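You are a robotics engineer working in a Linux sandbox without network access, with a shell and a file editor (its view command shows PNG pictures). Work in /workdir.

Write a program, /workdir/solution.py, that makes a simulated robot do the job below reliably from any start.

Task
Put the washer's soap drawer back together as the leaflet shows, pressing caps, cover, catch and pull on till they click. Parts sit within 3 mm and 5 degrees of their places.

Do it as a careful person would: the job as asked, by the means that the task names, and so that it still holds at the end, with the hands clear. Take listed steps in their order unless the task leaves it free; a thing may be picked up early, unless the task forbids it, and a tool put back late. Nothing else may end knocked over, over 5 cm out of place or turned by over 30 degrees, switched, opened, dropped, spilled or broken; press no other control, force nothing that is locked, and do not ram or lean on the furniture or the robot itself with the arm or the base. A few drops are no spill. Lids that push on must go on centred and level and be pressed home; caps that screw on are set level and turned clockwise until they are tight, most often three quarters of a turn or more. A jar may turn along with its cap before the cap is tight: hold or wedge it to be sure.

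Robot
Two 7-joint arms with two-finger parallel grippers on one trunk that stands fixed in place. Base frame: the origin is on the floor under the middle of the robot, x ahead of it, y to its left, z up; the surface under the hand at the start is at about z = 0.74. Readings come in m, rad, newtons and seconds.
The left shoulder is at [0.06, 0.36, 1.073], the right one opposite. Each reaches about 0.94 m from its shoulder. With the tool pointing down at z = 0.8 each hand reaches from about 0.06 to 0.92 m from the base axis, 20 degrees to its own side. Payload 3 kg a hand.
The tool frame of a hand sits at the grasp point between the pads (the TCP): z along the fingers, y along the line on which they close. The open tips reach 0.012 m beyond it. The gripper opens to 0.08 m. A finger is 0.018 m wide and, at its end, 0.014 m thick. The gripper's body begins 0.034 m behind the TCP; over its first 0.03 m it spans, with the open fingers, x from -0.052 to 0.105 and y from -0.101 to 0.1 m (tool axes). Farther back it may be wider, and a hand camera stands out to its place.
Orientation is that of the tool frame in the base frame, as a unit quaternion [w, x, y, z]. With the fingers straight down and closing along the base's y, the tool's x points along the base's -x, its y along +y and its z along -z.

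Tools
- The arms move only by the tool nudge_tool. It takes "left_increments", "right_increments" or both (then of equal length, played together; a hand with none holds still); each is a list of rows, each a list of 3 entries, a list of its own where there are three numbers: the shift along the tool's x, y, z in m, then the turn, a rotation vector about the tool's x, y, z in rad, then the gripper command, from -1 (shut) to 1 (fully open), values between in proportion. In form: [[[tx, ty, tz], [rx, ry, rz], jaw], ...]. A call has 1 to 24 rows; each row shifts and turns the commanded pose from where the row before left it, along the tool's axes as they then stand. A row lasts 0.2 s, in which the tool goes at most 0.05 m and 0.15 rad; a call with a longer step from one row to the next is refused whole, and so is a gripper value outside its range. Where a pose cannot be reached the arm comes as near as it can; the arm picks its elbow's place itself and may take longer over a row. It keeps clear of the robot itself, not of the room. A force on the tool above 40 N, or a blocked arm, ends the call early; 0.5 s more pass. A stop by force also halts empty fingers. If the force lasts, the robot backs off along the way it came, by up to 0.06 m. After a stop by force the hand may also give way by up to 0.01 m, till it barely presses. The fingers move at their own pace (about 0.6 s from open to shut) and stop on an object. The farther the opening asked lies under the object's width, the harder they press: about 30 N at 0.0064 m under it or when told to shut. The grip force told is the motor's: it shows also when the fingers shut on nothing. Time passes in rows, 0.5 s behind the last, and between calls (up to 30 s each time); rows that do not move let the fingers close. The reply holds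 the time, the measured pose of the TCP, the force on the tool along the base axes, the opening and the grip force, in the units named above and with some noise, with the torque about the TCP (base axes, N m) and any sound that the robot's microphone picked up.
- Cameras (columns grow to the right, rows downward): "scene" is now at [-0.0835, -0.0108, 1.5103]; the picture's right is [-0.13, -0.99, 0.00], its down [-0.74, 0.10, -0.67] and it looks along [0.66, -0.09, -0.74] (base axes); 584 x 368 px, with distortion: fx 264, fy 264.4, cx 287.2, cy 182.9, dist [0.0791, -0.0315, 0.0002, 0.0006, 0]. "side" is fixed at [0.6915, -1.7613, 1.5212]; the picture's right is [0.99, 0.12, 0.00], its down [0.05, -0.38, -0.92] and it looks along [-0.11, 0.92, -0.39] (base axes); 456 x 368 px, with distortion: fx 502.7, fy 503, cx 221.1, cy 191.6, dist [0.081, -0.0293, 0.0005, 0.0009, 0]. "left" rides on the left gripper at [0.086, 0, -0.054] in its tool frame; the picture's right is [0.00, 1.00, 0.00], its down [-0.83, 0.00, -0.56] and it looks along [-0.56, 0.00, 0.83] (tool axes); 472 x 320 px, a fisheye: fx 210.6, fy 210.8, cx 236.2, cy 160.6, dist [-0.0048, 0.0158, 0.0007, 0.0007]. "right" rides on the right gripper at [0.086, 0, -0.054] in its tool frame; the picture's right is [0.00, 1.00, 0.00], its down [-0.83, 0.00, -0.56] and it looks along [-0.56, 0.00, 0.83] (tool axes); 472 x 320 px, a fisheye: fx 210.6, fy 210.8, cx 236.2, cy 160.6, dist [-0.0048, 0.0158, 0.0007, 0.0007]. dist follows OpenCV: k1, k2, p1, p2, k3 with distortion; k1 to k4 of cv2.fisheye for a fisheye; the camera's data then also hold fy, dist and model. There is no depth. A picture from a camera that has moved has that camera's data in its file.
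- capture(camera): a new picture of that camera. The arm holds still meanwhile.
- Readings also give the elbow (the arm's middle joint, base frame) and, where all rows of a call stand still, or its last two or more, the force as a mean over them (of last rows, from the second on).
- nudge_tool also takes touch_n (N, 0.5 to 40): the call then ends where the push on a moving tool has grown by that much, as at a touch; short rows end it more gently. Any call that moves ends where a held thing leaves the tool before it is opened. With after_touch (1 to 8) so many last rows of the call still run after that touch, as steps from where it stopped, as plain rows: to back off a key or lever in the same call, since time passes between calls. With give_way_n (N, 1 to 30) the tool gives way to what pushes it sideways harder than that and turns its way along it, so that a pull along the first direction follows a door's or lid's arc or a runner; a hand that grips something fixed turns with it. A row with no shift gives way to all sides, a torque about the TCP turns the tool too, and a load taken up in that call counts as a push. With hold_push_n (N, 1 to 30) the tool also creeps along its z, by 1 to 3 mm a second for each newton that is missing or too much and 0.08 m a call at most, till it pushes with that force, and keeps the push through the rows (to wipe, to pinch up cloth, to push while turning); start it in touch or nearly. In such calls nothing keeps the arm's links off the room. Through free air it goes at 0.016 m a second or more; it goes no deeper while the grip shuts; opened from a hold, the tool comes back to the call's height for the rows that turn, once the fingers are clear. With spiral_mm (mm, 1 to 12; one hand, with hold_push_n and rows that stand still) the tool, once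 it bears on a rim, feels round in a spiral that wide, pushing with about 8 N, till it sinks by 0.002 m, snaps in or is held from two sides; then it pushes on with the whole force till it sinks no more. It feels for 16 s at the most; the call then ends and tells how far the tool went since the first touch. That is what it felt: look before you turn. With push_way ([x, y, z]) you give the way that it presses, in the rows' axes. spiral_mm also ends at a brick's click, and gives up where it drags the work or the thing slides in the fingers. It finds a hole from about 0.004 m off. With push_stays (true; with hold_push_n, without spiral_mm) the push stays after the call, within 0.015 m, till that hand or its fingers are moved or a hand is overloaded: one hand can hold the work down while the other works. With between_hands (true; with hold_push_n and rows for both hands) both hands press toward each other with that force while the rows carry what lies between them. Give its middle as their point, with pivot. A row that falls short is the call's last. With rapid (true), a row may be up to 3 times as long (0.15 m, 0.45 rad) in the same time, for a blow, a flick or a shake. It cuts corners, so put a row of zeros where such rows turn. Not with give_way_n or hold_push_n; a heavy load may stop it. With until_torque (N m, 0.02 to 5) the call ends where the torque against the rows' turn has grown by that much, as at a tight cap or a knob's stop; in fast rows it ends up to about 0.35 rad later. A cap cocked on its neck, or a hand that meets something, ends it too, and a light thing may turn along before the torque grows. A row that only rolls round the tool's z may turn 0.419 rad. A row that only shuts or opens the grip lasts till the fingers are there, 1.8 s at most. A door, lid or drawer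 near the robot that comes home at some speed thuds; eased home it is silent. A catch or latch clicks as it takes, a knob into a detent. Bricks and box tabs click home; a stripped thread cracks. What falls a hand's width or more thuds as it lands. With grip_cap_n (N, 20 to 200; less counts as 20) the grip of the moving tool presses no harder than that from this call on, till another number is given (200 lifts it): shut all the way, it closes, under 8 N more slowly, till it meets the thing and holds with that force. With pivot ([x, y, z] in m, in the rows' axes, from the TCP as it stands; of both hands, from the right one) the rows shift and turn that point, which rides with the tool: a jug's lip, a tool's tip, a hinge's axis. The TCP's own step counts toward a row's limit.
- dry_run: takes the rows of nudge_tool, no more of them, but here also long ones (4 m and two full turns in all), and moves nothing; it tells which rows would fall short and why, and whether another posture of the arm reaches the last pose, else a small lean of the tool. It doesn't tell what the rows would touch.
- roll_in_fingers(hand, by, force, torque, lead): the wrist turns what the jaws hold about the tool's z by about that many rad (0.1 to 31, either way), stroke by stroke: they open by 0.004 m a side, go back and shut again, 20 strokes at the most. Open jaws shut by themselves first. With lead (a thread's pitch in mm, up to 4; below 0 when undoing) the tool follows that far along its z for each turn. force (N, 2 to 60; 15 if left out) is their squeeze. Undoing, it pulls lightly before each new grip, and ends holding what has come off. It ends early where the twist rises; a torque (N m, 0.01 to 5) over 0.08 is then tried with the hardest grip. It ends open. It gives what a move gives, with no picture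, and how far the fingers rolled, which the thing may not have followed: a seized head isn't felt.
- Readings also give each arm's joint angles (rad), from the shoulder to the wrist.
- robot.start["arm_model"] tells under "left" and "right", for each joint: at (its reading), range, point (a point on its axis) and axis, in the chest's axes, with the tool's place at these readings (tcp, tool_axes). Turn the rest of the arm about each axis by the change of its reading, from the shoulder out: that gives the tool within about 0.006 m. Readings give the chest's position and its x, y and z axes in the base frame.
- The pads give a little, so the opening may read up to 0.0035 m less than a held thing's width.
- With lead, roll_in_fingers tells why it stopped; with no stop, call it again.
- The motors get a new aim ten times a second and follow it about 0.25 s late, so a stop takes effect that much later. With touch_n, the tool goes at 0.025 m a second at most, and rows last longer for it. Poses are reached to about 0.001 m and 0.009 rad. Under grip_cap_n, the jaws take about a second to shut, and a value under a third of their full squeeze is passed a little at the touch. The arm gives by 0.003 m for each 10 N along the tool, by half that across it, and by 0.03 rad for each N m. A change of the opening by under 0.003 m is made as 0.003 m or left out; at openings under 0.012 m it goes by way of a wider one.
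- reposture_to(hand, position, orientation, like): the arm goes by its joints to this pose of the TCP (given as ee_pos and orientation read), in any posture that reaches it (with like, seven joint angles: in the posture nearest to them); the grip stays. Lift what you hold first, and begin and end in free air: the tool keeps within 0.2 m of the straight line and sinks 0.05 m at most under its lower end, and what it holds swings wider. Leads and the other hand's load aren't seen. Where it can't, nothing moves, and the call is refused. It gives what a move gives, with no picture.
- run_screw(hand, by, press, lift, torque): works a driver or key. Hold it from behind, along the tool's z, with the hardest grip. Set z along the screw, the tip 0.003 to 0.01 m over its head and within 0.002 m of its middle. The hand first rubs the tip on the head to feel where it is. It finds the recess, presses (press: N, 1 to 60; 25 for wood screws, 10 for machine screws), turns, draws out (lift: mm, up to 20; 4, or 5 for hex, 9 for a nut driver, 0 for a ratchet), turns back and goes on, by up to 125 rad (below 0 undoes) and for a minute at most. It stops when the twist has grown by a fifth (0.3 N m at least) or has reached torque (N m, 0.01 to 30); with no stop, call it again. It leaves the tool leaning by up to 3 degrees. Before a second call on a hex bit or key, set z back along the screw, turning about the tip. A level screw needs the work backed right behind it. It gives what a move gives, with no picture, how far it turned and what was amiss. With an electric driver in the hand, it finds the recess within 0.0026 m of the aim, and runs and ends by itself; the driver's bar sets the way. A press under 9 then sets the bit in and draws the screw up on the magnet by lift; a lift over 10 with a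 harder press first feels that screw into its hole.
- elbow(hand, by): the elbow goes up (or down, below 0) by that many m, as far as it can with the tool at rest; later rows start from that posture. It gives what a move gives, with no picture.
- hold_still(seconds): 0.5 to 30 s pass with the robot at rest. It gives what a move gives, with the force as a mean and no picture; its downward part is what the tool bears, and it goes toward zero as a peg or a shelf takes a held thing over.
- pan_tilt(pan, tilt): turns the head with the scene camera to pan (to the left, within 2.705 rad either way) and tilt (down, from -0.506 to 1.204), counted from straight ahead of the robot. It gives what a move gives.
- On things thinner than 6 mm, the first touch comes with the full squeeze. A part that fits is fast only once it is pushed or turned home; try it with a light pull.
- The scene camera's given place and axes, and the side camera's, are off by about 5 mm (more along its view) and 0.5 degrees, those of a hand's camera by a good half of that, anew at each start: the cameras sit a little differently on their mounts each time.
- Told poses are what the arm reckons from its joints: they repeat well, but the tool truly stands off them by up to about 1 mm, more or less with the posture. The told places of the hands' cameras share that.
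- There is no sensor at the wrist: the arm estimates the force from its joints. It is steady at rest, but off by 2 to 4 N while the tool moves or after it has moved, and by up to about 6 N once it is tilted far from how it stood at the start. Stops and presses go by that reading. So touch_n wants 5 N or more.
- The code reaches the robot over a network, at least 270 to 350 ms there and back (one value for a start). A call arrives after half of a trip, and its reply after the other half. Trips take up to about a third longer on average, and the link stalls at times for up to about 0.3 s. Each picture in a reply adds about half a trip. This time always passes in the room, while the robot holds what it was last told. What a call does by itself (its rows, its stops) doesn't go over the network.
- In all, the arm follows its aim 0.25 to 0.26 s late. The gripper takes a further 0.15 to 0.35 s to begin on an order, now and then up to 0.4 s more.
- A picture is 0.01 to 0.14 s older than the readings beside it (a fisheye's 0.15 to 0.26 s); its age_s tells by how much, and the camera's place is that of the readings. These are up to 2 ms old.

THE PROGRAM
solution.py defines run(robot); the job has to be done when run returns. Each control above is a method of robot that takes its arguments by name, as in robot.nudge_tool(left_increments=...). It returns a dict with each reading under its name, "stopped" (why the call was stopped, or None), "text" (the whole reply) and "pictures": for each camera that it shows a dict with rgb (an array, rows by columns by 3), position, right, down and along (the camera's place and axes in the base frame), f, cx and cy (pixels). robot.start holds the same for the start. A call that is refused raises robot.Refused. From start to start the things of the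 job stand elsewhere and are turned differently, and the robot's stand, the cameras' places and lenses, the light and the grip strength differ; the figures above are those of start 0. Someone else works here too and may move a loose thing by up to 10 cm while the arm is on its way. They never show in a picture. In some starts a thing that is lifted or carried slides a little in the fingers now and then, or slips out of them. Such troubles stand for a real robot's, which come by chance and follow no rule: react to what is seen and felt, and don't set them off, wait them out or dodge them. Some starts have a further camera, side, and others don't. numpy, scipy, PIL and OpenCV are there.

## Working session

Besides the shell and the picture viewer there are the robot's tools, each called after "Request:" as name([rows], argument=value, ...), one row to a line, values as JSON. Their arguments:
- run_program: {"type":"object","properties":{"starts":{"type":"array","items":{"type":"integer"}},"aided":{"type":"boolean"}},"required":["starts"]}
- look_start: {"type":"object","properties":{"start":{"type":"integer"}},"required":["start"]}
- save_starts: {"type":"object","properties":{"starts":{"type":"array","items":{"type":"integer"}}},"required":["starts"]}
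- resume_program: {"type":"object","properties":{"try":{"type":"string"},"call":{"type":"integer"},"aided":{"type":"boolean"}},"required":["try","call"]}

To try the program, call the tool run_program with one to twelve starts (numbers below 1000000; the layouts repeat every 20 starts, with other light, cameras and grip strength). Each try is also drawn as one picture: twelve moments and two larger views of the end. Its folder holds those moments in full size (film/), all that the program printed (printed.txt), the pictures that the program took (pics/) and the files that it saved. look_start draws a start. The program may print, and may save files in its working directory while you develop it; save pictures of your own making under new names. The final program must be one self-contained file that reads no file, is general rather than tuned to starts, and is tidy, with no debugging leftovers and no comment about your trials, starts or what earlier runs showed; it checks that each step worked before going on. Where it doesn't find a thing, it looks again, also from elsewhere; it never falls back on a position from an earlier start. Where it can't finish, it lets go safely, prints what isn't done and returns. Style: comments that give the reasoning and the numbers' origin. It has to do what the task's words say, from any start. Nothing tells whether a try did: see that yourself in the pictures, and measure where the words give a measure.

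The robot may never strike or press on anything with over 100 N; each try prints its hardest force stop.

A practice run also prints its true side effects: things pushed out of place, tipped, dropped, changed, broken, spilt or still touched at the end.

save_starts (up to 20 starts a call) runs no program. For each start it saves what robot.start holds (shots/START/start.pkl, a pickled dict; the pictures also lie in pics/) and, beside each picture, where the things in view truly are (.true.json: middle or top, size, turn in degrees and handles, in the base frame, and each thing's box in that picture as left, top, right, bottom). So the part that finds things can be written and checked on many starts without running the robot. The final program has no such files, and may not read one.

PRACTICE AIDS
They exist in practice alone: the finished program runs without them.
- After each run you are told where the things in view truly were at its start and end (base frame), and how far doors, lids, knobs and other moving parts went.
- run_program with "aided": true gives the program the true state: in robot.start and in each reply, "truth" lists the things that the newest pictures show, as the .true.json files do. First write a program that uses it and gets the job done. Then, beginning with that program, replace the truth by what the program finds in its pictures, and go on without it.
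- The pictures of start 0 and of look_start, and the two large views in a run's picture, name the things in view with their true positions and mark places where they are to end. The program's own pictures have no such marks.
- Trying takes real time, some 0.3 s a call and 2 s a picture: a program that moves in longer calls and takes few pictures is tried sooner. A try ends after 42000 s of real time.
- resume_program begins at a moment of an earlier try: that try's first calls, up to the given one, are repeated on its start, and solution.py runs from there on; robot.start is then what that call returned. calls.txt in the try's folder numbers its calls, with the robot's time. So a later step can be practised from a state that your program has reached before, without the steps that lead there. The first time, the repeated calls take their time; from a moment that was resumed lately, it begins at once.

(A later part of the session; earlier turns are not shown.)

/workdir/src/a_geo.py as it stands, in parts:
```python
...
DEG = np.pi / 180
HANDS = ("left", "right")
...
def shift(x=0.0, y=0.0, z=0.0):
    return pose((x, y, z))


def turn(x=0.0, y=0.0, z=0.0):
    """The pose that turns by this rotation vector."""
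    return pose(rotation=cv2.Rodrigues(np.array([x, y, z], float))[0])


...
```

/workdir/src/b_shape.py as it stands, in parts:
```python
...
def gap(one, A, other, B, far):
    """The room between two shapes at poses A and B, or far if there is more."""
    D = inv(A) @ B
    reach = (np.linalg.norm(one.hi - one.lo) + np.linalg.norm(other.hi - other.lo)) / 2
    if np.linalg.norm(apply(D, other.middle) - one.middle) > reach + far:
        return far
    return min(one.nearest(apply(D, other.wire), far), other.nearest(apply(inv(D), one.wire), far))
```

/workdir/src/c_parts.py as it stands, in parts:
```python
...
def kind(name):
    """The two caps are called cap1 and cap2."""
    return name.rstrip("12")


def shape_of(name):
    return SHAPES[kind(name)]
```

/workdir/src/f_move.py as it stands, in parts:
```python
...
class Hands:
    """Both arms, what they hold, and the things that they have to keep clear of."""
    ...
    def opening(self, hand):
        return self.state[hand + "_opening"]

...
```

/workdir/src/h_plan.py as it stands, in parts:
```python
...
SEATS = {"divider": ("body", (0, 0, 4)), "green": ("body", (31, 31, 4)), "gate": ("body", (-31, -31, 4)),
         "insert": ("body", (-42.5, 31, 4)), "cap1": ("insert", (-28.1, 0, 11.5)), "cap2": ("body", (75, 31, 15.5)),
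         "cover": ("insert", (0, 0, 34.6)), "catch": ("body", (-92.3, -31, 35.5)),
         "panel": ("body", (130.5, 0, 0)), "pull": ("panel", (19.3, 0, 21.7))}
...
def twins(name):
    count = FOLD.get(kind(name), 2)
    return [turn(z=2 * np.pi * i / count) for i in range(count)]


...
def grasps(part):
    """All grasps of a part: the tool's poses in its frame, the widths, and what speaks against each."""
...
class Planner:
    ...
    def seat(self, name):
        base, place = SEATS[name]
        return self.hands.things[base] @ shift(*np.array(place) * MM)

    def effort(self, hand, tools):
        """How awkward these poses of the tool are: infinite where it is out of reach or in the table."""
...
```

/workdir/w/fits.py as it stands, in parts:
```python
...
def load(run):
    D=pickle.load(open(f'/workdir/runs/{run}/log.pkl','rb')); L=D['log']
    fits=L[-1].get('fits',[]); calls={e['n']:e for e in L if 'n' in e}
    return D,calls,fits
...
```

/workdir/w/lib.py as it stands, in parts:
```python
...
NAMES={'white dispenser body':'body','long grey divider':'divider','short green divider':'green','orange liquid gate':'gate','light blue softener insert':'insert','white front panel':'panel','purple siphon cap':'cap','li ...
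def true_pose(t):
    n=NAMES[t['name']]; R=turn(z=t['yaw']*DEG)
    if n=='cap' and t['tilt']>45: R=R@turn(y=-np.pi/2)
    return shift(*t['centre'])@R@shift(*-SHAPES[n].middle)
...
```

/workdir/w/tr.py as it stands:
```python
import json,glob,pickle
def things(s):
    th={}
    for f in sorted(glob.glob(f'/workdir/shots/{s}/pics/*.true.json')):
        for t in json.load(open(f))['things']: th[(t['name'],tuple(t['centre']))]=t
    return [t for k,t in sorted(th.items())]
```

View /workdir/runs/011_start19/film.png

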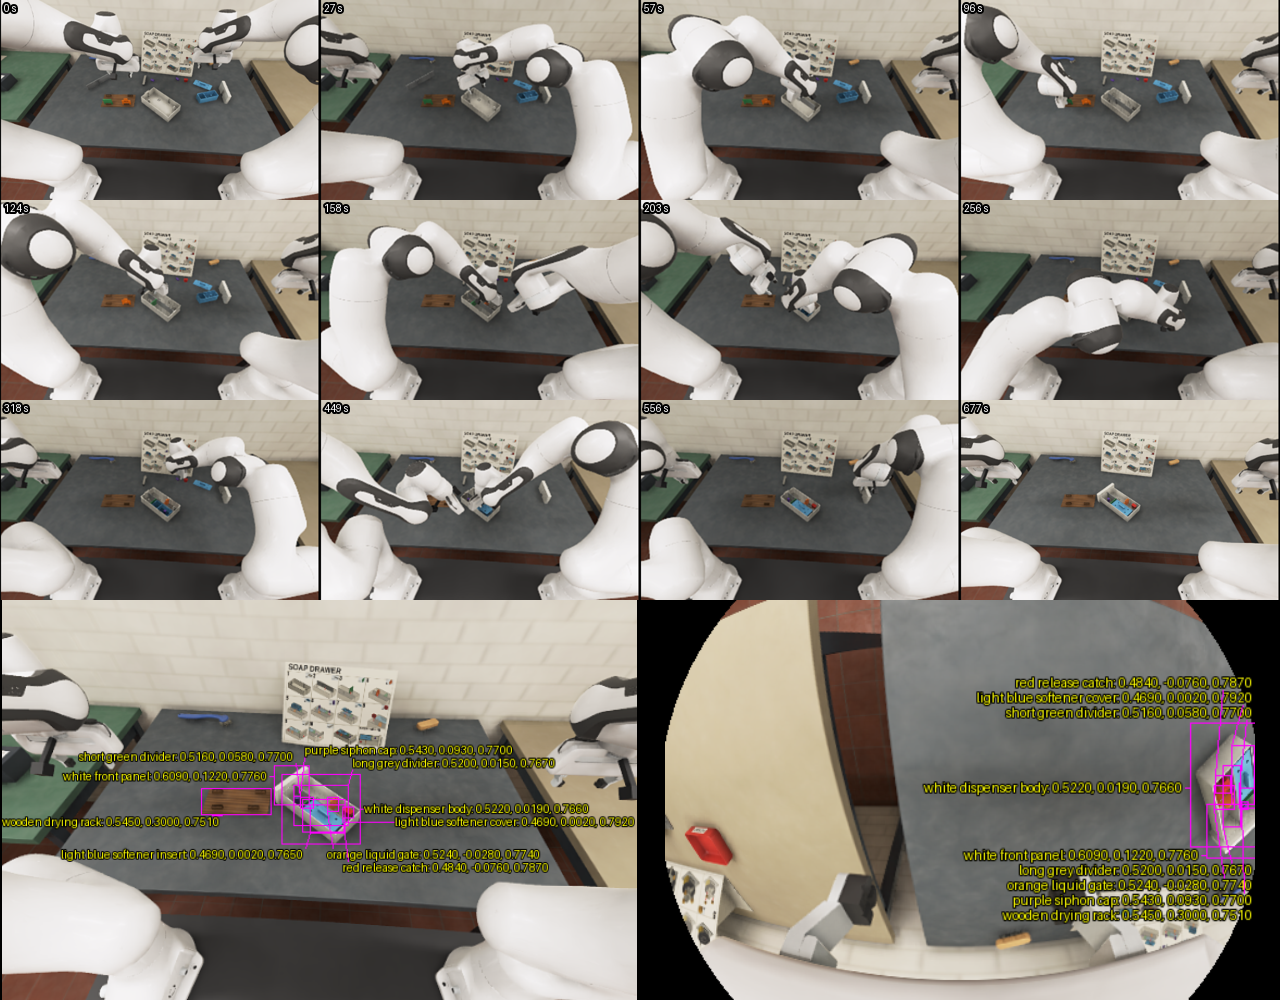

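```bash
cd /workdir; cat > w/layouts.py <<'E'
"""true layouts incl. leaflet, from shots and run logs"""
exec(open('/workdir/w/lib.py').read())
exec(open('/workdir/w/tr.py').read())
out={}
for s in range(20):
    th={};k=0
    for t in things(s):
        n=NAMES[t['name']]
        if n=='cap': k+=1; n+=str(k)
        th[n]=true_pose(t)
        if n=='divider': th[n][2,3]=t['foot_top_z'][0]+0.003*(t['tilt']>0)
    out[s]=th
for f in sorted(glob.glob('runs/0*/log.pkl')):
    D=pickle.load(open(f,'rb'))
    if not isinstance(D,dict): continue
    s=int(f.split('start')[1].split('/')[0])%20
    for e in D['log']:
        for t in e.get('out',{}).get('truth',[]) or []:
            if t['name'] in('leaflet','wooden drying rack'): out[s].setdefault(NAMES[t['name']],true_pose(t))
for s,th in out.items():
    if 'leaflet' not in th: print('no leaflet',s); th['leaflet']=shift(0.99,th['body'][1,3],0.74)@turn(z=-np.pi/2)
    else: print(s,th['leaflet'][:2,3],round(np.arctan2(th['leaflet'][1,0],th['leaflet'][0,0])/DEG),end=' | ')
pickle.dump(out,open('w/layouts.pkl','wb'))
E
python3 w/layouts.py; cat > w/t4.py <<'E'
exec(open('/workdir/w/lib.py').read())
class R: pass
LAY=pickle.load(open('w/layouts.pkl','rb'))
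for a in sys.argv[1:]:
    s,n=a.split(':'); s=int(s)
    r=R(); r.start=pickle.load(open(f'shots/{s}/start.pkl','rb'))
    h=Hands(r); P=Planner(h); h.things.update(LAY[s])
    for m in SEATS:
        if m==n: break
        h.things[m]=P.seat(m)
    T=h.things[n]; G,W,C=grasps(kind(n))
    print(a,T[:3,3],'near',[(m,round(gap(shape_of(n),T,shape_of(m),B,0.12)*1e3)) for m,B in h.things.items() if m!=n and gap(shape_of(n),T,shape_of(m),B,0.12)<0.12])
    for hand in HANDS:
        ok=0;free=0
        for tw in twins(n):
            e=P.effort(hand,T@tw@G)
            for k in np.flatnonzero(np.isfinite(e)):
                ok+=1; free+=P.opening(hand,n,T@tw,G[k],W[k]) is not None
        print('  ',hand,'reach',ok,'free',free)
E
python3 w/t4.py 2:cap2 5:cover 6:cap2 7:cap1 8:cap2 9:divider 10:cap1 11:cap2 11:pull 14:cap1 14:cover 15:pull 18:cap1
```

```text
0 [ 0.94 -0.04] -84 | 1 [0.99 0.05] -85 | 2 [ 0.91 -0.1 ] -91 | 3 [ 0.97 -0.13] -90 | 4 [0.99 0.02] -86 | 5 [0.95 0.04] -94 | 6 [0.95 0.1 ] -83 | 7 [ 0.94 -0.04] -96 | 8 [ 0.93 -0.1 ] -97 | 9 [ 1.05 -0.17] -91 | 10 [0.95 0.06] -85 | no leaflet 11
no leaflet 12
13 [ 0.94 -0.03] -86 | 14 [ 0.91 -0.04] -81 | 15 [ 0.98 -0.08] -92 | 16 [ 0.96 -0.25] -88 | no leaflet 17
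no leaflet 18
19 [ 0.95 -0.03] -97 | 2:cap2 [0.89 0.17 0.75] near [('rack', 111), ('leaflet', 26)]
   left reach 4 free 4
   right reach 0 free 0
5:cover [ 0.8  -0.29  0.74] near [('pull', 94), ('panel', 59), ('leaflet', 86)]
   left reach 0 free 0
   right reach 134 free 0
6:cap2 [0.8  0.06 0.75] near [('divider', 77), ('catch', 32), ('body', 64), ('leaflet', 37)]
   left reach 0 free 0
   right reach 20 free 0
7:cap1 [ 0.7  -0.01  0.75] near [('leaflet', 98), ('insert', 37), ('divider', 64), ('gate', 99), ('green', 30), ('pull', 32), ('body', 25)]
   left reach 96 free 0
   right reach 86 free 0
8:cap2 [ 0.72 -0.05  0.75] near [('divider', 39), ('catch', 37), ('green', 104), ('body', 27), ('leaflet', 94)]
   left reach 50 free 0
   right reach 82 free 0
9:divider [0.89 0.14 0.75] near [('gate', 76), ('cap2', 75), ('catch', 109), ('green', 82), ('rack', -2), ('leaflet', 63)]
   left reach 0 free 0
   right reach 0 free 0
10:cap1 [0.79 0.18 0.75] near [('cap2', 16), ('pull', 75), ('rack', 65), ('leaflet', 26)]
   left reach 62 free 0
   right reach 0 free 0
11:cap2 [0.75 0.03 0.75] near [('cover', 95), ('insert', 66), ('divider', 110), ('cap1', 94), ('catch', 18), ('green', 85), ('body', 63), ('leaflet', 103)]
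   left reach 56 free 0
   right reach 70 free 0
11:pull [ 0.9  -0.34  0.74] near [('leaflet', 74)]
   left reach 0 free 0
   right reach 0 free 0
14:cap1 [ 0.7  -0.02  0.75] near [('leaflet', 91), ('insert', 109), ('divider', 78), ('gate', 66), ('catch', 81), ('green', 109), ('body', 33)]
   left reach 54 free 0
   right reach 84 free 0
14:cover [ 0.86 -0.35  0.74] near [('leaflet', 20)]
   left reach 0 free 0
   right reach 116 free 0
15:pull [ 0.83 -0.15  0.74] near [('leaflet', 32), ('cover', 118), ('insert', 115), ('divider', 117), ('body', 103)]
   left reach 0 free 0
   right reach 106 free 0
18:cap1 [0.48 0.03 0.75] near [('insert', 103), ('divider', 97), ('gate', 46), ('green', 109), ('body', 42)]
   left reach 76 free 0
   right reach 68 free 0
```

```bash
cd /workdir; ls; ls src w; wc -l src/*.py w/*.py; ls runs
```

```text
pics
runs
shots
solution.py
src
start0
w
src:
a_geo.py
b_shape.py
c_parts.py
d_fit.py
e_arm.py
f_move.py
h_plan.py
i_look.py
j_job.py

w:
base0.py
build.py
cal12.pkl
cam.py
dlog.py
dtrace.py
fits.py
hv.py
layouts.pkl
layouts.py
leaf.png
leaf.py
lib.py
m.png
m1.png
m2.png
m3.png
meas.py
meas2.py
mont.py
ov.py
poses12.pkl
scenes0.png
scenes1.png
show.py
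sub.py
sub2.py
t1.py
t2.py
t3.py
t4.py
tr.py
x_aided.py
x_survey.py
   69 src/a_geo.py
  125 src/b_shape.py
   42 src/c_parts.py
  240 src/d_fit.py
  107 src/e_arm.py
  189 src/f_move.py
  172 src/h_plan.py
   80 src/i_look.py
  134 src/j_job.py
   48 w/base0.py
    5 w/build.py
   43 w/cam.py
   28 w/dlog.py
   31 w/dtrace.py
   32 w/fits.py
   13 w/hv.py
   23 w/layouts.py
   18 w/leaf.py
   30 w/lib.py
   55 w/meas.py
   15 w/meas2.py
   15 w/mont.py
   20 w/ov.py
   23 w/show.py
   36 w/sub.py
   17 w/sub2.py
    8 w/t1.py
   20 w/t2.py
   28 w/t3.py
   19 w/t4.py
    6 w/tr.py
   27 w/x_aided.py
   23 w/x_survey.py
 1741 total
002_start7
003_start7
004_start12
005_start12
005_start8
007_start12
008_start0
009_start101
009_start102
009_start103
009_start104
009_start105
009_start106
009_start107
009_start108
009_start109
009_start110
010_start19
010_start4
011_start13
011_start16
011_start19
011_start4
```

```bash
cd /workdir; cat src/a_geo.py src/b_shape.py src/c_parts.py
```

```text
from functools import lru_cache

import cv2
import numpy as np
from scipy import ndimage
from scipy.spatial import ConvexHull
from scipy.spatial.transform import Rotation

MM = 0.001
DEG = np.pi / 180
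HANDS = ("left", "right")


# ----------------------------------------------------------------------------
# Poses are 4 x 4 matrices.
# ----------------------------------------------------------------------------

def pose(position=(0, 0, 0), rotation=None):
    T = np.eye(4)
    T[:3, 3] = position
    if rotation is not None:
        T[:3, :3] = rotation
    return T


def shift(x=0.0, y=0.0, z=0.0):
    return pose((x, y, z))


def turn(x=0.0, y=0.0, z=0.0):
    """The pose that turns by this rotation vector."""
    return pose(rotation=cv2.Rodrigues(np.array([x, y, z], float))[0])


def rotvec(T):
    return Rotation.from_matrix(T[:3, :3]).as_rotvec()


def inv(T):
    return pose(-T[:3, :3].T @ T[:3, 3], T[:3, :3].T)


def apply(T, points):
    return np.asarray(points) @ T[:3, :3].T + T[:3, 3]


def nudged(T, step):
    """T after a small step (shift, rotation vector) along its own axes."""
    return T @ shift(*step[:3]) @ turn(*step[3:])


def step_between(A, B):
    """The step for which nudged(A, step) is B."""
    D = inv(A) @ B
    return np.r_[D[:3, 3], rotvec(D)]


def apart(A, B):
    """Distance and angle between two poses."""
    step = step_between(A, B)
    return np.linalg.norm(step[:3]), np.linalg.norm(step[3:])


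def wrap(angle):
    return (angle + np.pi) % (2 * np.pi) - np.pi


def unit(v):
    return v / (np.linalg.norm(v, axis=-1, keepdims=True) + 1e-12)


# ----------------------------------------------------------------------------
# Shapes: unions of convex prisms, given in mm.
# ----------------------------------------------------------------------------

class Prism:
    """A convex outline drawn out from lo to hi along the x (0), y (1) or z (2) axis."""

    def __init__(self, outline, lo, hi, axis=2, drawn=True):
        order = np.roll([0, 1, 2], axis + 1)
        outline = np.asarray(outline, float)[ConvexHull(outline).vertices] * MM
        count = len(outline)
        self.low = np.c_[outline, np.full(count, lo * MM)][:, order]
        self.high = np.c_[outline, np.full(count, hi * MM)][:, order]
        self.axis = np.eye(3)[axis]
        self.sides = unit(np.cross(np.roll(self.low, -1, 0) - self.low, self.axis))
        self.normals = np.vstack([self.sides, self.axis, -self.axis])
        self.offsets = np.r_[np.sum(self.sides * self.low, 1), hi * MM, -lo * MM]
        self.drawn = drawn          # False: it hides and collides, but shows no clear edges

    def edges(self):
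        """Each edge as its two ends and the normals of its two faces."""
        for i, side in enumerate(self.sides):
            j = (i + 1) % len(self.sides)
            yield self.high[i], self.high[j], self.axis, side
            yield self.low[i], self.low[j], -self.axis, side
            yield self.low[j], self.high[j], side, self.sides[j]


def rounded(u0, u1, v0, v1, radius):
    """Outline of a rectangle with rounded corners, counter-clockwise."""
    if radius == 0:
        return [(u1, v1), (u0, v1), (u0, v0), (u1, v0)]
    centres = rounded(u0 + radius, u1 - radius, v0 + radius, v1 - radius, 0)
    return [(u + radius * np.cos(a), v + radius * np.sin(a))
            for k, (u, v) in enumerate(centres) for a in (k + np.arange(4) / 3) * np.pi / 2]


def box(x0, x1, y0, y1, z0, z1, radius=0, drawn=True):
    return Prism(rounded(min(x0, x1), max(x0, x1), min(y0, y1), max(y0, y1), radius),
                 z0, z1, drawn=drawn)


def plate(half_thick, half_wide, z0, z1, radius):
    """A plate across the x axis."""
    return Prism(rounded(-half_wide, half_wide, z0, z1, radius), -half_thick, half_thick, axis=0)


def cylinder(x, y, radius, z0, z1, drawn=True):
    a = np.arange(24) * np.pi / 12
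    return Prism(np.c_[x + radius * np.cos(a), y + radius * np.sin(a)], z0, z1, drawn=drawn)


def tub(half_long, half_wide, wall, height):
    """An open box."""
    a, b = half_long, half_wide
    return [box(-a, a, -b, b, 0, wall), box(-a, a, b - wall, b, 0, height),
            box(-a, a, -b, wall - b, 0, height), box(a - wall, a, -b, b, 0, height),
            box(-a, wall - a, -b, b, 0, height)]


class Shape:
    """Prisms with points along the convex edges of their union, for fitting to pictures."""

    def __init__(self, prisms, tone="white", mesh=3 * MM):
        self.prisms, self.tone = prisms, tone
        self.normals = np.vstack([p.normals for p in prisms])
        self.offsets = np.concatenate([p.offsets for p in prisms])
        self.starts = np.cumsum([0] + [len(p.offsets) for p in prisms[:-1]])
        self.corners = np.vstack([np.vstack([p.low, p.high]) for p in prisms])
        self.lo, self.hi = self.corners.min(0), self.corners.max(0)
        self.middle = (self.lo + self.hi) / 2
        self.wire = np.vstack([np.linspace(a, b, 1 + int(np.linalg.norm(b - a) / mesh), endpoint=False)
                               for p in prisms for a, b, _, _ in p.edges()])
        spacing = np.clip(np.max(self.hi - self.lo) / 80, 0.7 * MM, 2 * MM)
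        rows = []
        for number, (a, b, n1, n2) in enumerate(e for p in prisms if p.drawn for e in p.edges()):
            count = max(1, round(np.linalg.norm(b - a) / spacing))
            along = (np.arange(count)[:, None] + 0.5) / count
            rows.append(np.c_[a + along * (b - a),
                              np.tile(np.r_[unit(b - a), n1, n2, number], (count, 1))])
        rows = np.vstack(rows) if rows else np.zeros((0, 13))
        # An edge of one prism is an edge of the union only if both its faces end there.
        P, n1, n2, e = rows[:, :3], rows[:, 6:9], rows[:, 9:12], 0.15 * MM
        square = np.sum(n1 * n2, 1) < 0.5
        buried = self.distance(P + e * (n1 + n2)) < 0
        for probe in (n1 - n2, n2 - n1):
            buried |= square & (self.distance(P + e * probe) < 0)
        rows = rows[~buried]
        self.points, self.tangents = rows[:, :3], rows[:, 3:6]
        self.face1, self.face2, self.edge = rows[:, 6:9], rows[:, 9:12], rows[:, 12].astype(int)

    def distance(self, points):
        """How far points lie outside (below 0: inside); too little off corners, never too much."""
        if len(points) == 0:
            return np.zeros(0)
        heights = points @ self.normals.T - self.offsets
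        return np.maximum.reduceat(heights, self.starts, axis=1).min(1)

    def nearest(self, points, far):
        """The least distance of these points, or far if none is nearer."""
        points = points[np.all((points > self.lo - far) & (points < self.hi + far), 1)]
        return min(far, self.distance(points).min()) if len(points) else far

    def crossing(self, eye, points):
        """Where the sight lines enter and leave each prism (0 at the eye, 1 at the point)."""
        slope = (points - eye) @ self.normals.T
        slope[np.abs(slope) < 1e-12] = 1e-12
        t = (self.offsets - self.normals @ eye) / slope
        enter = np.maximum.reduceat(np.where(slope < 0, t, 0), self.starts, axis=1)
        leave = np.minimum.reduceat(np.where(slope > 0, t, np.inf), self.starts, axis=1)
        return np.where(enter < leave, enter, np.inf)

    def first_hit(self, eye, points):
        return self.crossing(eye, points).min(1) if len(points) else np.zeros(0)


def gap(one, A, other, B, far):
    """The room between two shapes at poses A and B, or far if there is more."""
    D = inv(A) @ B
    reach = (np.linalg.norm(one.hi - one.lo) + np.linalg.norm(other.hi - other.lo)) / 2
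    if np.linalg.norm(apply(D, other.middle) - one.middle) > reach + far:
        return far
    return min(one.nearest(apply(D, other.wire), far), other.nearest(apply(inv(D), one.wire), far))


def ribs(x, y, along, depth, z0, z1):
    """A pair of guide ribs that stand out by depth along the x (0) or y (1) axis from (x, y)."""
    gap, thick = 2.3, 2.2
    if along == 0:
        return [box(x, x + depth, y + s * gap, y + s * (gap + thick), z0, z1) for s in (-1, 1)]
    return [box(x + s * gap, x + s * (gap + thick), y, y + depth, z0, z1) for s in (-1, 1)]


SHAPES = {
    "body": Shape(tub(120, 62.5, 2.5, 52)
                  + ribs(117.5, 0, 0, -6, 0, 46) + ribs(-117.5, 0, 0, 6, 0, 46)
                  + ribs(31, 60, 1, -6, 0, 46) + ribs(-31, -60, 1, 6, 0, 46)
                  + [cylinder(75, 31, 7.3, 0, 15.5), cylinder(75, 31, 4.8, 0, 34),
                     box(-101.3, -83.3, -38, -24, 0, 35.5), box(-98.3, -86.3, -35.2, -26.8, 0, 44),
                     box(120, 125, -12, 12, 2.5, 50), box(125, 129, -22, 22, 2.5, 51)]),
    "divider": Shape([box(-116, 116, -1.7, 1.7, 0, 46)]
                     + ribs(31, 1.5, 1, 6, 0, 44) + ribs(-31, -1.5, 1, -6, 0, 44), "grey"),
    "green": Shape([plate(1.8, 28, 0, 51, 3)], "green"),
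    "gate": Shape([plate(1.8, 28, 0, 44, 2), plate(1.8, 13, 20, 60, 6)], "orange"),
    "insert": Shape(tub(66, 28, 2.5, 42) + [box(18.5, 21.7, -27, 27, 0, 37),
                                            cylinder(-28.1, 0, 4.9, 0, 30)], "blue"),
    "cover": Shape([box(-66, 66, -27.5, 27.5, 7.5, 10.3, 3), box(-22, 22, -3.5, 3.5, 8, 26, 1),
                    box(-63, 63, -25, 25, 0, 8, drawn=False)], "blue"),
    "catch": Shape([box(-15, 15, -10, 10, 12, 22, 4), box(-13, 13, -9, 9, 0, 13, 2)], "red"),
    "cap": Shape([cylinder(0, 0, 9, 0, 27)], "purple"),
    "panel": Shape([box(-10, 10, -75, 75, 0, 71, 2), box(10, 27.7, -51.7, 51.7, 1, 21.7),
                    cylinder(19.3, 35, 2.8, 20, 31.5), cylinder(19.3, -35, 2.8, 20, 31.5)]),
    "pull": Shape([box(-8.5, 8.5, -52, 52, 0, 20, 4)], "silver"),
    "rack": Shape([box(-110, 110, -55, 55, 0, 6)], "orange"),
    "leaflet": Shape([Prism([(-96, 0), (39, 265), (42, 265), (96, 0)], -210, 210, 0)], mesh=10 * MM),
}


def kind(name):
    """The two caps are called cap1 and cap2."""
    return name.rstrip("12")


def shape_of(name):
    return SHAPES[kind(name)]
```

```bash
cd /workdir; cat src/d_fit.py src/e_arm.py
```

```text
# ----------------------------------------------------------------------------
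# Pictures, and fitting shapes to their edges.
# ----------------------------------------------------------------------------

BRIGHT = np.array([0.3, 0.5, 0.2])
# Mixes of red, green and blue that are 0 on anything grey or white and high on a part's colour.
TONES = {"green": (-0.6, 1.0, -0.4), "orange": (1.0, 0.0, -1.0), "blue": (-1.0, 0.3, 0.7),
         "red": (1.0, -0.6, -0.4), "purple": (0.4, -1.0, 0.6)}


class Picture:
    """One picture of a hand's fisheye camera."""

    def __init__(self, shot, hand, mounts):
        self.hand, self.mounts = hand, mounts
        self.hands = []             # (shape, pose) of what the robot itself hides
        axes = np.array([shot["right"], shot["down"], shot["along"]], float).T
        self.told = pose(shot["position"], Rotation.from_matrix(axes).as_matrix())
        self.tool = self.told @ inv(LENS)
        self.focal = np.array([shot["f"], shot.get("fy", shot["f"])])
        self.centre = np.array([shot["cx"], shot["cy"]])
        self.dist = np.asarray(shot["dist"], float)
        self.rgb = np.asarray(shot["rgb"], np.float32)
        self.size = np.array(self.rgb.shape[1::-1])
        # The table fills most of a picture and is grey: it gives the colour cast and exposure.
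        inner = self.rgb[:self.size[1] * 2 // 3:3, self.size[0] // 5:-self.size[0] // 5:3]
        inner = inner.reshape(-1, 3) + 1
        cast = np.median(inner / (inner @ BRIGHT)[:, None], axis=0)
        self.image = (self.rgb / cast).astype(np.float32)
        self.smooth = {}
        self.slip = np.eye(4)

    @property
    def camera(self):
        """Where the camera truly is: the told place, its mount's error and this picture's own."""
        return self.told @ self.mounts[self.hand] @ self.slip

    def pixels(self, points):
        """Pixels of points given in the camera's own axes."""
        r = np.hypot(points[..., 0], points[..., 1]) + 1e-12
        angle = np.arctan2(r, points[..., 2])
        bent = angle * np.polyval(np.r_[self.dist[::-1], 1], angle * angle)
        return self.centre + self.focal * points[..., :2] * (bent / r)[..., None]

    def project(self, points):
        return self.pixels(apply(inv(self.camera), points))

    def rays(self, pixels):
        flat = (np.asarray(pixels, float) - self.centre) / self.focal
        bent = np.linalg.norm(flat, axis=-1) + 1e-12
        angle = bent
        for _ in range(6):
            angle = bent / np.polyval(np.r_[self.dist[::-1], 1], angle * angle)
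        own = np.concatenate([flat * (np.sin(angle) / bent)[..., None], np.cos(angle)[..., None]], -1)
        return own @ self.camera[:3, :3].T

    def inside(self, pixels, margin=3):
        """Within the frame and within the lens's circle, which spans the picture's width."""
        return (np.all((pixels > margin) & (pixels < self.size - 1 - margin), -1)
                & (np.linalg.norm(pixels - self.centre, axis=-1) < self.size[0] / 2 - 4 - margin))

    def sample(self, pixels, blur=0.5):
        if blur not in self.smooth:
            self.smooth[blur] = cv2.GaussianBlur(self.image, (0, 0), blur)
        flat = np.ascontiguousarray(pixels, np.float32).reshape(len(pixels), -1, 2)
        values = cv2.remap(self.smooth[blur], flat, None, cv2.INTER_CUBIC, borderMode=cv2.BORDER_REPLICATE)
        return values.reshape(pixels.shape[:-1] + (3,))


class Outline:
    """The edges of a shape at a pose that a picture should show, with what to expect at each.

    Light comes from above, so a top face is brighter than what adjoins it. A coloured part has
    more of its colour than what lies behind it, and a white part is brighter than the table.
    """

    def __init__(self, shape, T, picture, others=(), pitch=1.5):
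        eye = apply(inv(T), picture.camera[:3, 3])
        sight = unit(eye - shape.points)
        f1, f2 = np.sum(shape.face1 * sight, 1), np.sum(shape.face2 * sight, 1)
        up = T[2, :3]
        rim = (f1 > 0) != (f2 > 0)
        first = np.where(rim, f1 > 0, shape.face1 @ up > shape.face2 @ up)[:, None]
        face, other = np.where(first, shape.face1, shape.face2), np.where(first, shape.face2, shape.face1)
        square = np.sum(face * other, 1) < 0.5
        top = (face @ up > 0.7) & square
        keep = np.flatnonzero(rim | (top & (f1 > 0) & (f2 > 0)))
        pixels = picture.project(apply(T, shape.points[keep]))
        keep, pixels = keep[picture.inside(pixels)], pixels[picture.inside(pixels)]
        cells = np.c_[np.floor(pixels / pitch), shape.edge[keep]] @ [1, 1e3, 1e6]
        keep = keep[np.sort(np.unique(cells, return_index=True)[1])]

        points, sight = shape.points[keep], sight[keep]
        across = unit(np.cross(shape.tangents[keep], sight))
        outward = np.where(rim[keep, None], face[keep] + other[keep], other[keep])
        across *= np.sign(np.sum(across * outward, 1))[:, None]
        seen = shape.first_hit(eye, points + 0.05 * MM * (face[keep] + other[keep])) > 0.999
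        behind = shape.first_hit(eye, points + 0.4 * MM * across) < np.inf
        world = apply(T, points + 0.4 * MM * across)
        light_behind = np.zeros(len(keep), bool)
        for blocker, B in others:
            hit = blocker.first_hit(apply(inv(B), picture.camera[:3, 3]), apply(inv(B), world))
            seen &= hit > 0.995
            light_behind |= hit < np.inf
        free, top = rim[keep] & ~behind, top[keep]

        mix = np.zeros((len(keep), 3))
        mix[top] = BRIGHT
        either = np.zeros(len(keep), bool)
        if shape.tone in TONES:
            mix[free] = TONES[shape.tone]
        elif shape.tone == "white":
            mix[free] = BRIGHT
            either = free & light_behind & ~top
        else:
            mix[free] = BRIGHT
            either = free & (light_behind | ~top)
        use = seen & mix.any(1)
        self.picture, self.index = picture, keep[use]
        self.points, self.across, self.mix = points[use], across[use], mix[use]
        self.either, self.free, self.top = either[use], free[use], top[use]
        self.tangents, self.edge = shape.tangents[self.index], shape.edge[self.index]

    def __len__(self):
        return len(self.index)

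    def in_picture(self, T):
        """The pixels of the edge points and the unit normals there, pointing outward."""
        to_camera = inv(self.picture.camera) @ T
        at, ahead, out = (self.picture.pixels(apply(to_camera, self.points + 0.1 * MM * d))
                          for d in (0, self.tangents, self.across))
        normal = unit((ahead - at)[:, ::-1] * [1, -1])
        return at, normal * np.sign(np.sum(normal * (out - at), 1))[:, None]

    def measure(self, T, reach):
        """Finds the nearest fitting edge within reach pixels: (pixels, normals, contrast)."""
        at, normal = self.in_picture(T)
        offsets = np.arange(-reach - 1, reach + 1.01, 0.5)
        colours = self.picture.sample(at[:, None] + offsets[:, None] * normal[:, None])
        profile = np.einsum("nkc,nc->nk", colours, self.mix)
        # Neighbours on one straight edge are averaged against the grain.
        joined = (self.edge[1:] == self.edge[:-1]) & (np.linalg.norm(np.diff(at, axis=0), axis=1) < 6)
        for _ in range(2):
            flow = np.diff(profile, axis=0) * joined[:, None] / 3
            profile[:-1] += flow
            profile[1:] -= flow
        drop = profile[:, :-2] - profile[:, 2:]
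        drop[self.either] = np.abs(drop[self.either])
        before, here, after = drop[:, :-2], drop[:, 1:-1], drop[:, 2:]
        offsets = offsets[2:-2]
        merit = np.where((here >= before) & (here > after), np.sqrt(np.maximum(here, 0)), 0)
        best = np.argmax(merit * np.exp(-0.5 * (offsets / (0.7 * reach)) ** 2), 1)
        row = np.arange(len(at))
        a, b, c = before[row, best], here[row, best], after[row, best]
        offset = offsets[best] + 0.25 * (a - c) / np.minimum(a - 2 * b + c, -1e-6)
        found = merit[row, best] > 0
        return at + np.where(found, offset, 0)[:, None] * normal, normal, np.where(found, b, 0)


def edge_rows(outline, T, targets, normals):
    """Misses in pixels, and how they change with a step of the shape and of the camera."""
    picture = outline.picture
    to_camera = inv(picture.camera) @ T
    points = apply(to_camera, outline.points)
    at = picture.pixels(points)
    slope = np.stack([np.sum((picture.pixels(points + 1e-5 * d) - at) * normals, 1) / 1e-5
                      for d in np.eye(3)], 1)
    own = slope @ to_camera[:3, :3]
    return (np.sum((targets - at) * normals, 1), np.c_[own, np.cross(outline.points, own)],
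            -np.c_[slope, np.cross(points, slope)])


def edge_weights(miss, contrast, reach):
    """Faint edges count less, and far-off ones (something else's) not at all."""
    near = np.clip(1 - (miss / max(1.5, reach)) ** 2, 0, 1) ** 2
    return near * np.clip((contrast - 1.5) / 8, 0, 1)


class Guess:
    """A pose that is to be fitted, and how far (mm, degrees) it may be off along a frame's axes."""

    def __init__(self, name, T, spread, frame=None):
        self.name, self.shape, self.prior, self.T = name, shape_of(name), T, T
        C = inv(T) @ (shift(*apply(T, self.shape.middle)) if frame is None else frame)
        R = C[:3, :3].T
        self.root = np.block([[R, R @ np.cross(C[:3, 3], np.eye(3))], [np.zeros((3, 3)), R]])
        self.root /= (np.array(spread) * np.repeat([MM, DEG], 3))[:, None]
        self.support, self.count = [], []       # for each picture: the share of its edges found, and how many


def adjust(guesses, pictures, blockers, reaches=(8, 5, 3, 2, 2), slack=None, mount=None):
    """Fits poses to the edges in pictures by reweighted least squares.

    blockers lists for each picture the other (shape, pose) that may hide something. Each picture's
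    camera may shift by its slack (mm); with mount, that hand's camera is calibrated as well.
    """
    first = 6 * len(guesses)
    size = first + 6 * len(pictures) + 6
    slack = [0.2] * len(pictures) if slack is None else slack
    for picture in pictures:
        picture.slip = np.eye(4)
    for reach in reaches:
        H, g = np.zeros((size, size)), np.zeros(size)

        def pull(at, root, off):
            H[at:at + 6, at:at + 6] += root.T @ root
            g[at:at + 6] -= root.T @ root @ off

        for i, guess in enumerate(guesses):
            pull(6 * i, guess.root, step_between(guess.prior, guess.T))
            guess.support, guess.count = np.zeros(len(pictures)), np.zeros(len(pictures))
            rest = [(b.shape, b.T) for b in guesses if b is not guess]
            for j, picture in enumerate(pictures):
                outline = Outline(guess.shape, guess.T, picture, rest + blockers[j])
                if len(outline) < 4:
                    continue
                targets, normals, contrast = outline.measure(guess.T, reach)
                miss, of_shape, of_camera = edge_rows(outline, guess.T, targets, normals)
                weight = edge_weights(miss, contrast, reach)
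                J = np.zeros((len(miss), size))
                J[:, 6 * i:6 * i + 6], J[:, first + 6 * j:first + 6 * j + 6] = of_shape, of_camera
                J[:, -6:] = of_camera * (picture.hand == mount)
                H += J.T @ (J * weight[:, None])
                g += J.T @ (weight * miss)
                guess.support[j], guess.count[j] = weight.mean(), len(weight)
        for j, picture in enumerate(pictures):
            pull(first + 6 * j, np.diag(np.repeat([1 / MM, 5 / DEG], 3)) / slack[j],
                 step_between(np.eye(4), picture.slip))
        mounts = pictures[0].mounts
        pull(size - 6, np.diag(np.repeat([1 / (3 * MM), 1 / (0.4 * DEG)], 3)),
             step_between(np.eye(4), mounts.get(mount, np.eye(4))))
        steps = np.linalg.solve(H, g).reshape(-1, 6)
        for guess, step in zip(guesses, steps):
            guess.T = nudged(guess.T, step)
        for picture, step in zip(pictures, steps[len(guesses):]):
            picture.slip = nudged(picture.slip, step)
        if mount:
            mounts[mount] = nudged(mounts[mount], steps[-1])


# ----------------------------------------------------------------------------
# The hands' shape and the arms' kinematics.
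# ----------------------------------------------------------------------------

DOWN = turn(y=np.pi)                        # the fingers point straight down
LENS = pose((0.086, 0, -0.054), np.array([[0, 1, 0], [-0.8268, 0, -0.5625], [-0.5625, 0, 0.8268]]).T)
TIP = 12 * MM                               # the fingers reach this far beyond the TCP
PAD = 3.5 * MM                              # the middle of the pads lies this far beyond it
WIDEST = 80 * MM

# The palm, the box on its back, the camera on its stalk, and the wrist with its knob.
PALM = Shape([Prism([(-34, -19), (-34, 19), (-100, 32), (-100, -32)], -102, 102, 1, False),
              box(-55, -25, -17, 17, -81, -42, drawn=False),
              Prism([(-72, 25), (-90, 25), (-46, 94), (-56, 108), (-68, 114), (-84, 100)], -14, 14, 1, False),
              box(-46, 46, -46, 46, -210, -100, 30, False), box(-28, 28, -87, 87, -160, -105, 20, False)],
             mesh=10 * MM)
CHIN = Shape(PALM.prisms[:1], mesh=10 * MM)        # what a hand's own camera sees of it


@lru_cache(None)
def fingers_at(half):
    """Both fingers, half mm from the middle: 14 mm thick at the pads, 26 mm farther back."""
    pad = [(0, 12), (14, 12), (14, -5), (0, -5)]
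    shank = [(3, -5), (14, -5), (26, -22), (26, -35), (3, -35)]
    return Shape([Prism([(side * (half + y), z) for y, z in outline], -wide, wide, 0, False)
                  for side in (-1, 1) for outline, wide in ((pad, 9), (shank, 10.5))])


def fingers(opening):
    return fingers_at(round(opening / MM) / 2)


def viewpoint(target, heading, slope, distance, aside=0.0):
    """The tool's pose whose camera sees the target along a heading and down by a slope."""
    eye = target - distance * (turn(z=heading) @ turn(y=slope))[:3, 0]
    T = turn(z=heading + aside) @ turn(y=slope - np.arcsin(LENS[2, 2])) @ DOWN
    return shift(*(eye - T[:3, :3] @ LENS[:3, 3])) @ T


class Arm:
    """Kinematics from robot.start["arm_model"], for many postures at once."""

    STRETCHED = 0.55        # the elbow's reading where the arm is all but straight

    def __init__(self, model, chest):
        self.at, self.range = np.array(model["at"]), np.array(model["range"])
        self.points, self.axes = apply(chest, model["point"]), unit(np.array(model["axis"]) @ chest[:3, :3].T)
        axes = Rotation.from_matrix(np.array(model["tool_axes"]).T).as_matrix()
        self.tool = chest @ pose(model["tcp"], axes)
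        self.range[3, 0] = self.STRETCHED
        self.shoulder = self.points[0]

    def frames(self, q):
        """The tool's poses and the joints' points and axes at postures q (n x 7)."""
        R, t = np.tile(np.eye(3), (len(q), 1, 1)), np.zeros((len(q), 3))
        points, axes = [], []
        for point, axis, angle in zip(self.points, self.axes, (q - self.at).T):
            points.append(R @ point + t)
            axes.append(R @ axis)
            K = np.cross(np.eye(3), axis)
            R = R @ (np.eye(3) + np.sin(angle)[:, None, None] * K + (1 - np.cos(angle))[:, None, None] * K @ K)
            t = points[-1] - R @ point
        T = np.tile(np.eye(4), (len(q), 1, 1))
        T[:, :3, :3], T[:, :3, 3] = R, t
        return T @ self.tool, np.stack(points, 1), np.stack(axes, 1)

    def solve(self, targets, seed=None):
        """Postures with the elbow up for these poses, and the room (rad) left to the joints' ends.

        The room is below 0 where a pose is out of reach.
        """
        targets = np.asarray(targets).reshape(-1, 4, 4)
        q = np.tile(self.at if seed is None else seed, (len(targets), 1))
        if seed is None:
            out, now = targets[:, :2, 3] - self.shoulder[:2], self.tool[:2, 3] - self.shoulder[:2]
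            q[:, 0] += self.axes[0, 2] * (np.arctan2(out[:, 1], out[:, 0]) - np.arctan2(now[1], now[0]))
            T, _, axes = self.frames(q)
            D = np.swapaxes(T[:, :3, :3], 1, 2) @ targets[:, :3, :3]
            roll = np.arctan2(D[:, 1, 0] - D[:, 0, 1], D[:, 0, 0] + D[:, 1, 1])
            q[:, 6] += roll * np.sum(axes[:, 6] * T[:, :3, 2], 1)
        for damping in np.r_[np.full(12, 1e-2), np.full(12, 1e-3), np.full(4, 1e-5)]:
            T, points, axes = self.frames(q)
            twist = Rotation.from_matrix(targets[:, :3, :3] @ np.swapaxes(T[:, :3, :3], 1, 2)).as_rotvec()
            miss = np.c_[targets[:, :3, 3] - T[:, :3, 3], 0.3 * twist]
            J = np.concatenate([np.cross(axes, T[:, None, :3, 3] - points), 0.3 * axes], 2)
            wish = -q * [0, 0, 0.3, 0, 0, 0, 0] * (damping > 1e-4)
            rest = miss - np.einsum("njk,nj->nk", J, wish)
            square = np.swapaxes(J, 1, 2) @ J + damping * np.eye(6)
            q += np.clip(wish + (J @ np.linalg.solve(square, rest[..., None]))[..., 0], -0.4, 0.4)
            q[:, :6] = np.clip(q[:, :6], *self.range[:6].T)
        if seed is None:
            q[:, 6] = self.range[6].mean() + wrap(q[:, 6] - self.range[6].mean())
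        room = np.minimum(q - self.range[:, 0], self.range[:, 1] - q).min(1)
        return q, np.where(np.linalg.norm(miss, axis=1) < 1 * MM, room, -1)

    def balls(self, q):
        """Middles of balls of radius LINK that fill the upper arm, the forearm and the wrist."""
        _, points, axes = self.frames(np.reshape(q, (-1, 7)))
        shoulder, elbow, wrist = points[:, 0], points[:, 3], points[:, 4]
        last = points[:, 6] + axes[:, 6] * np.sum((wrist - points[:, 6]) * axes[:, 6], 1)[:, None]
        return np.concatenate([np.linspace(shoulder, elbow, 4, endpoint=False, axis=1),
                               np.linspace(elbow, wrist, 7, axis=1), last[:, None]], 1)


LINK = 0.075
```

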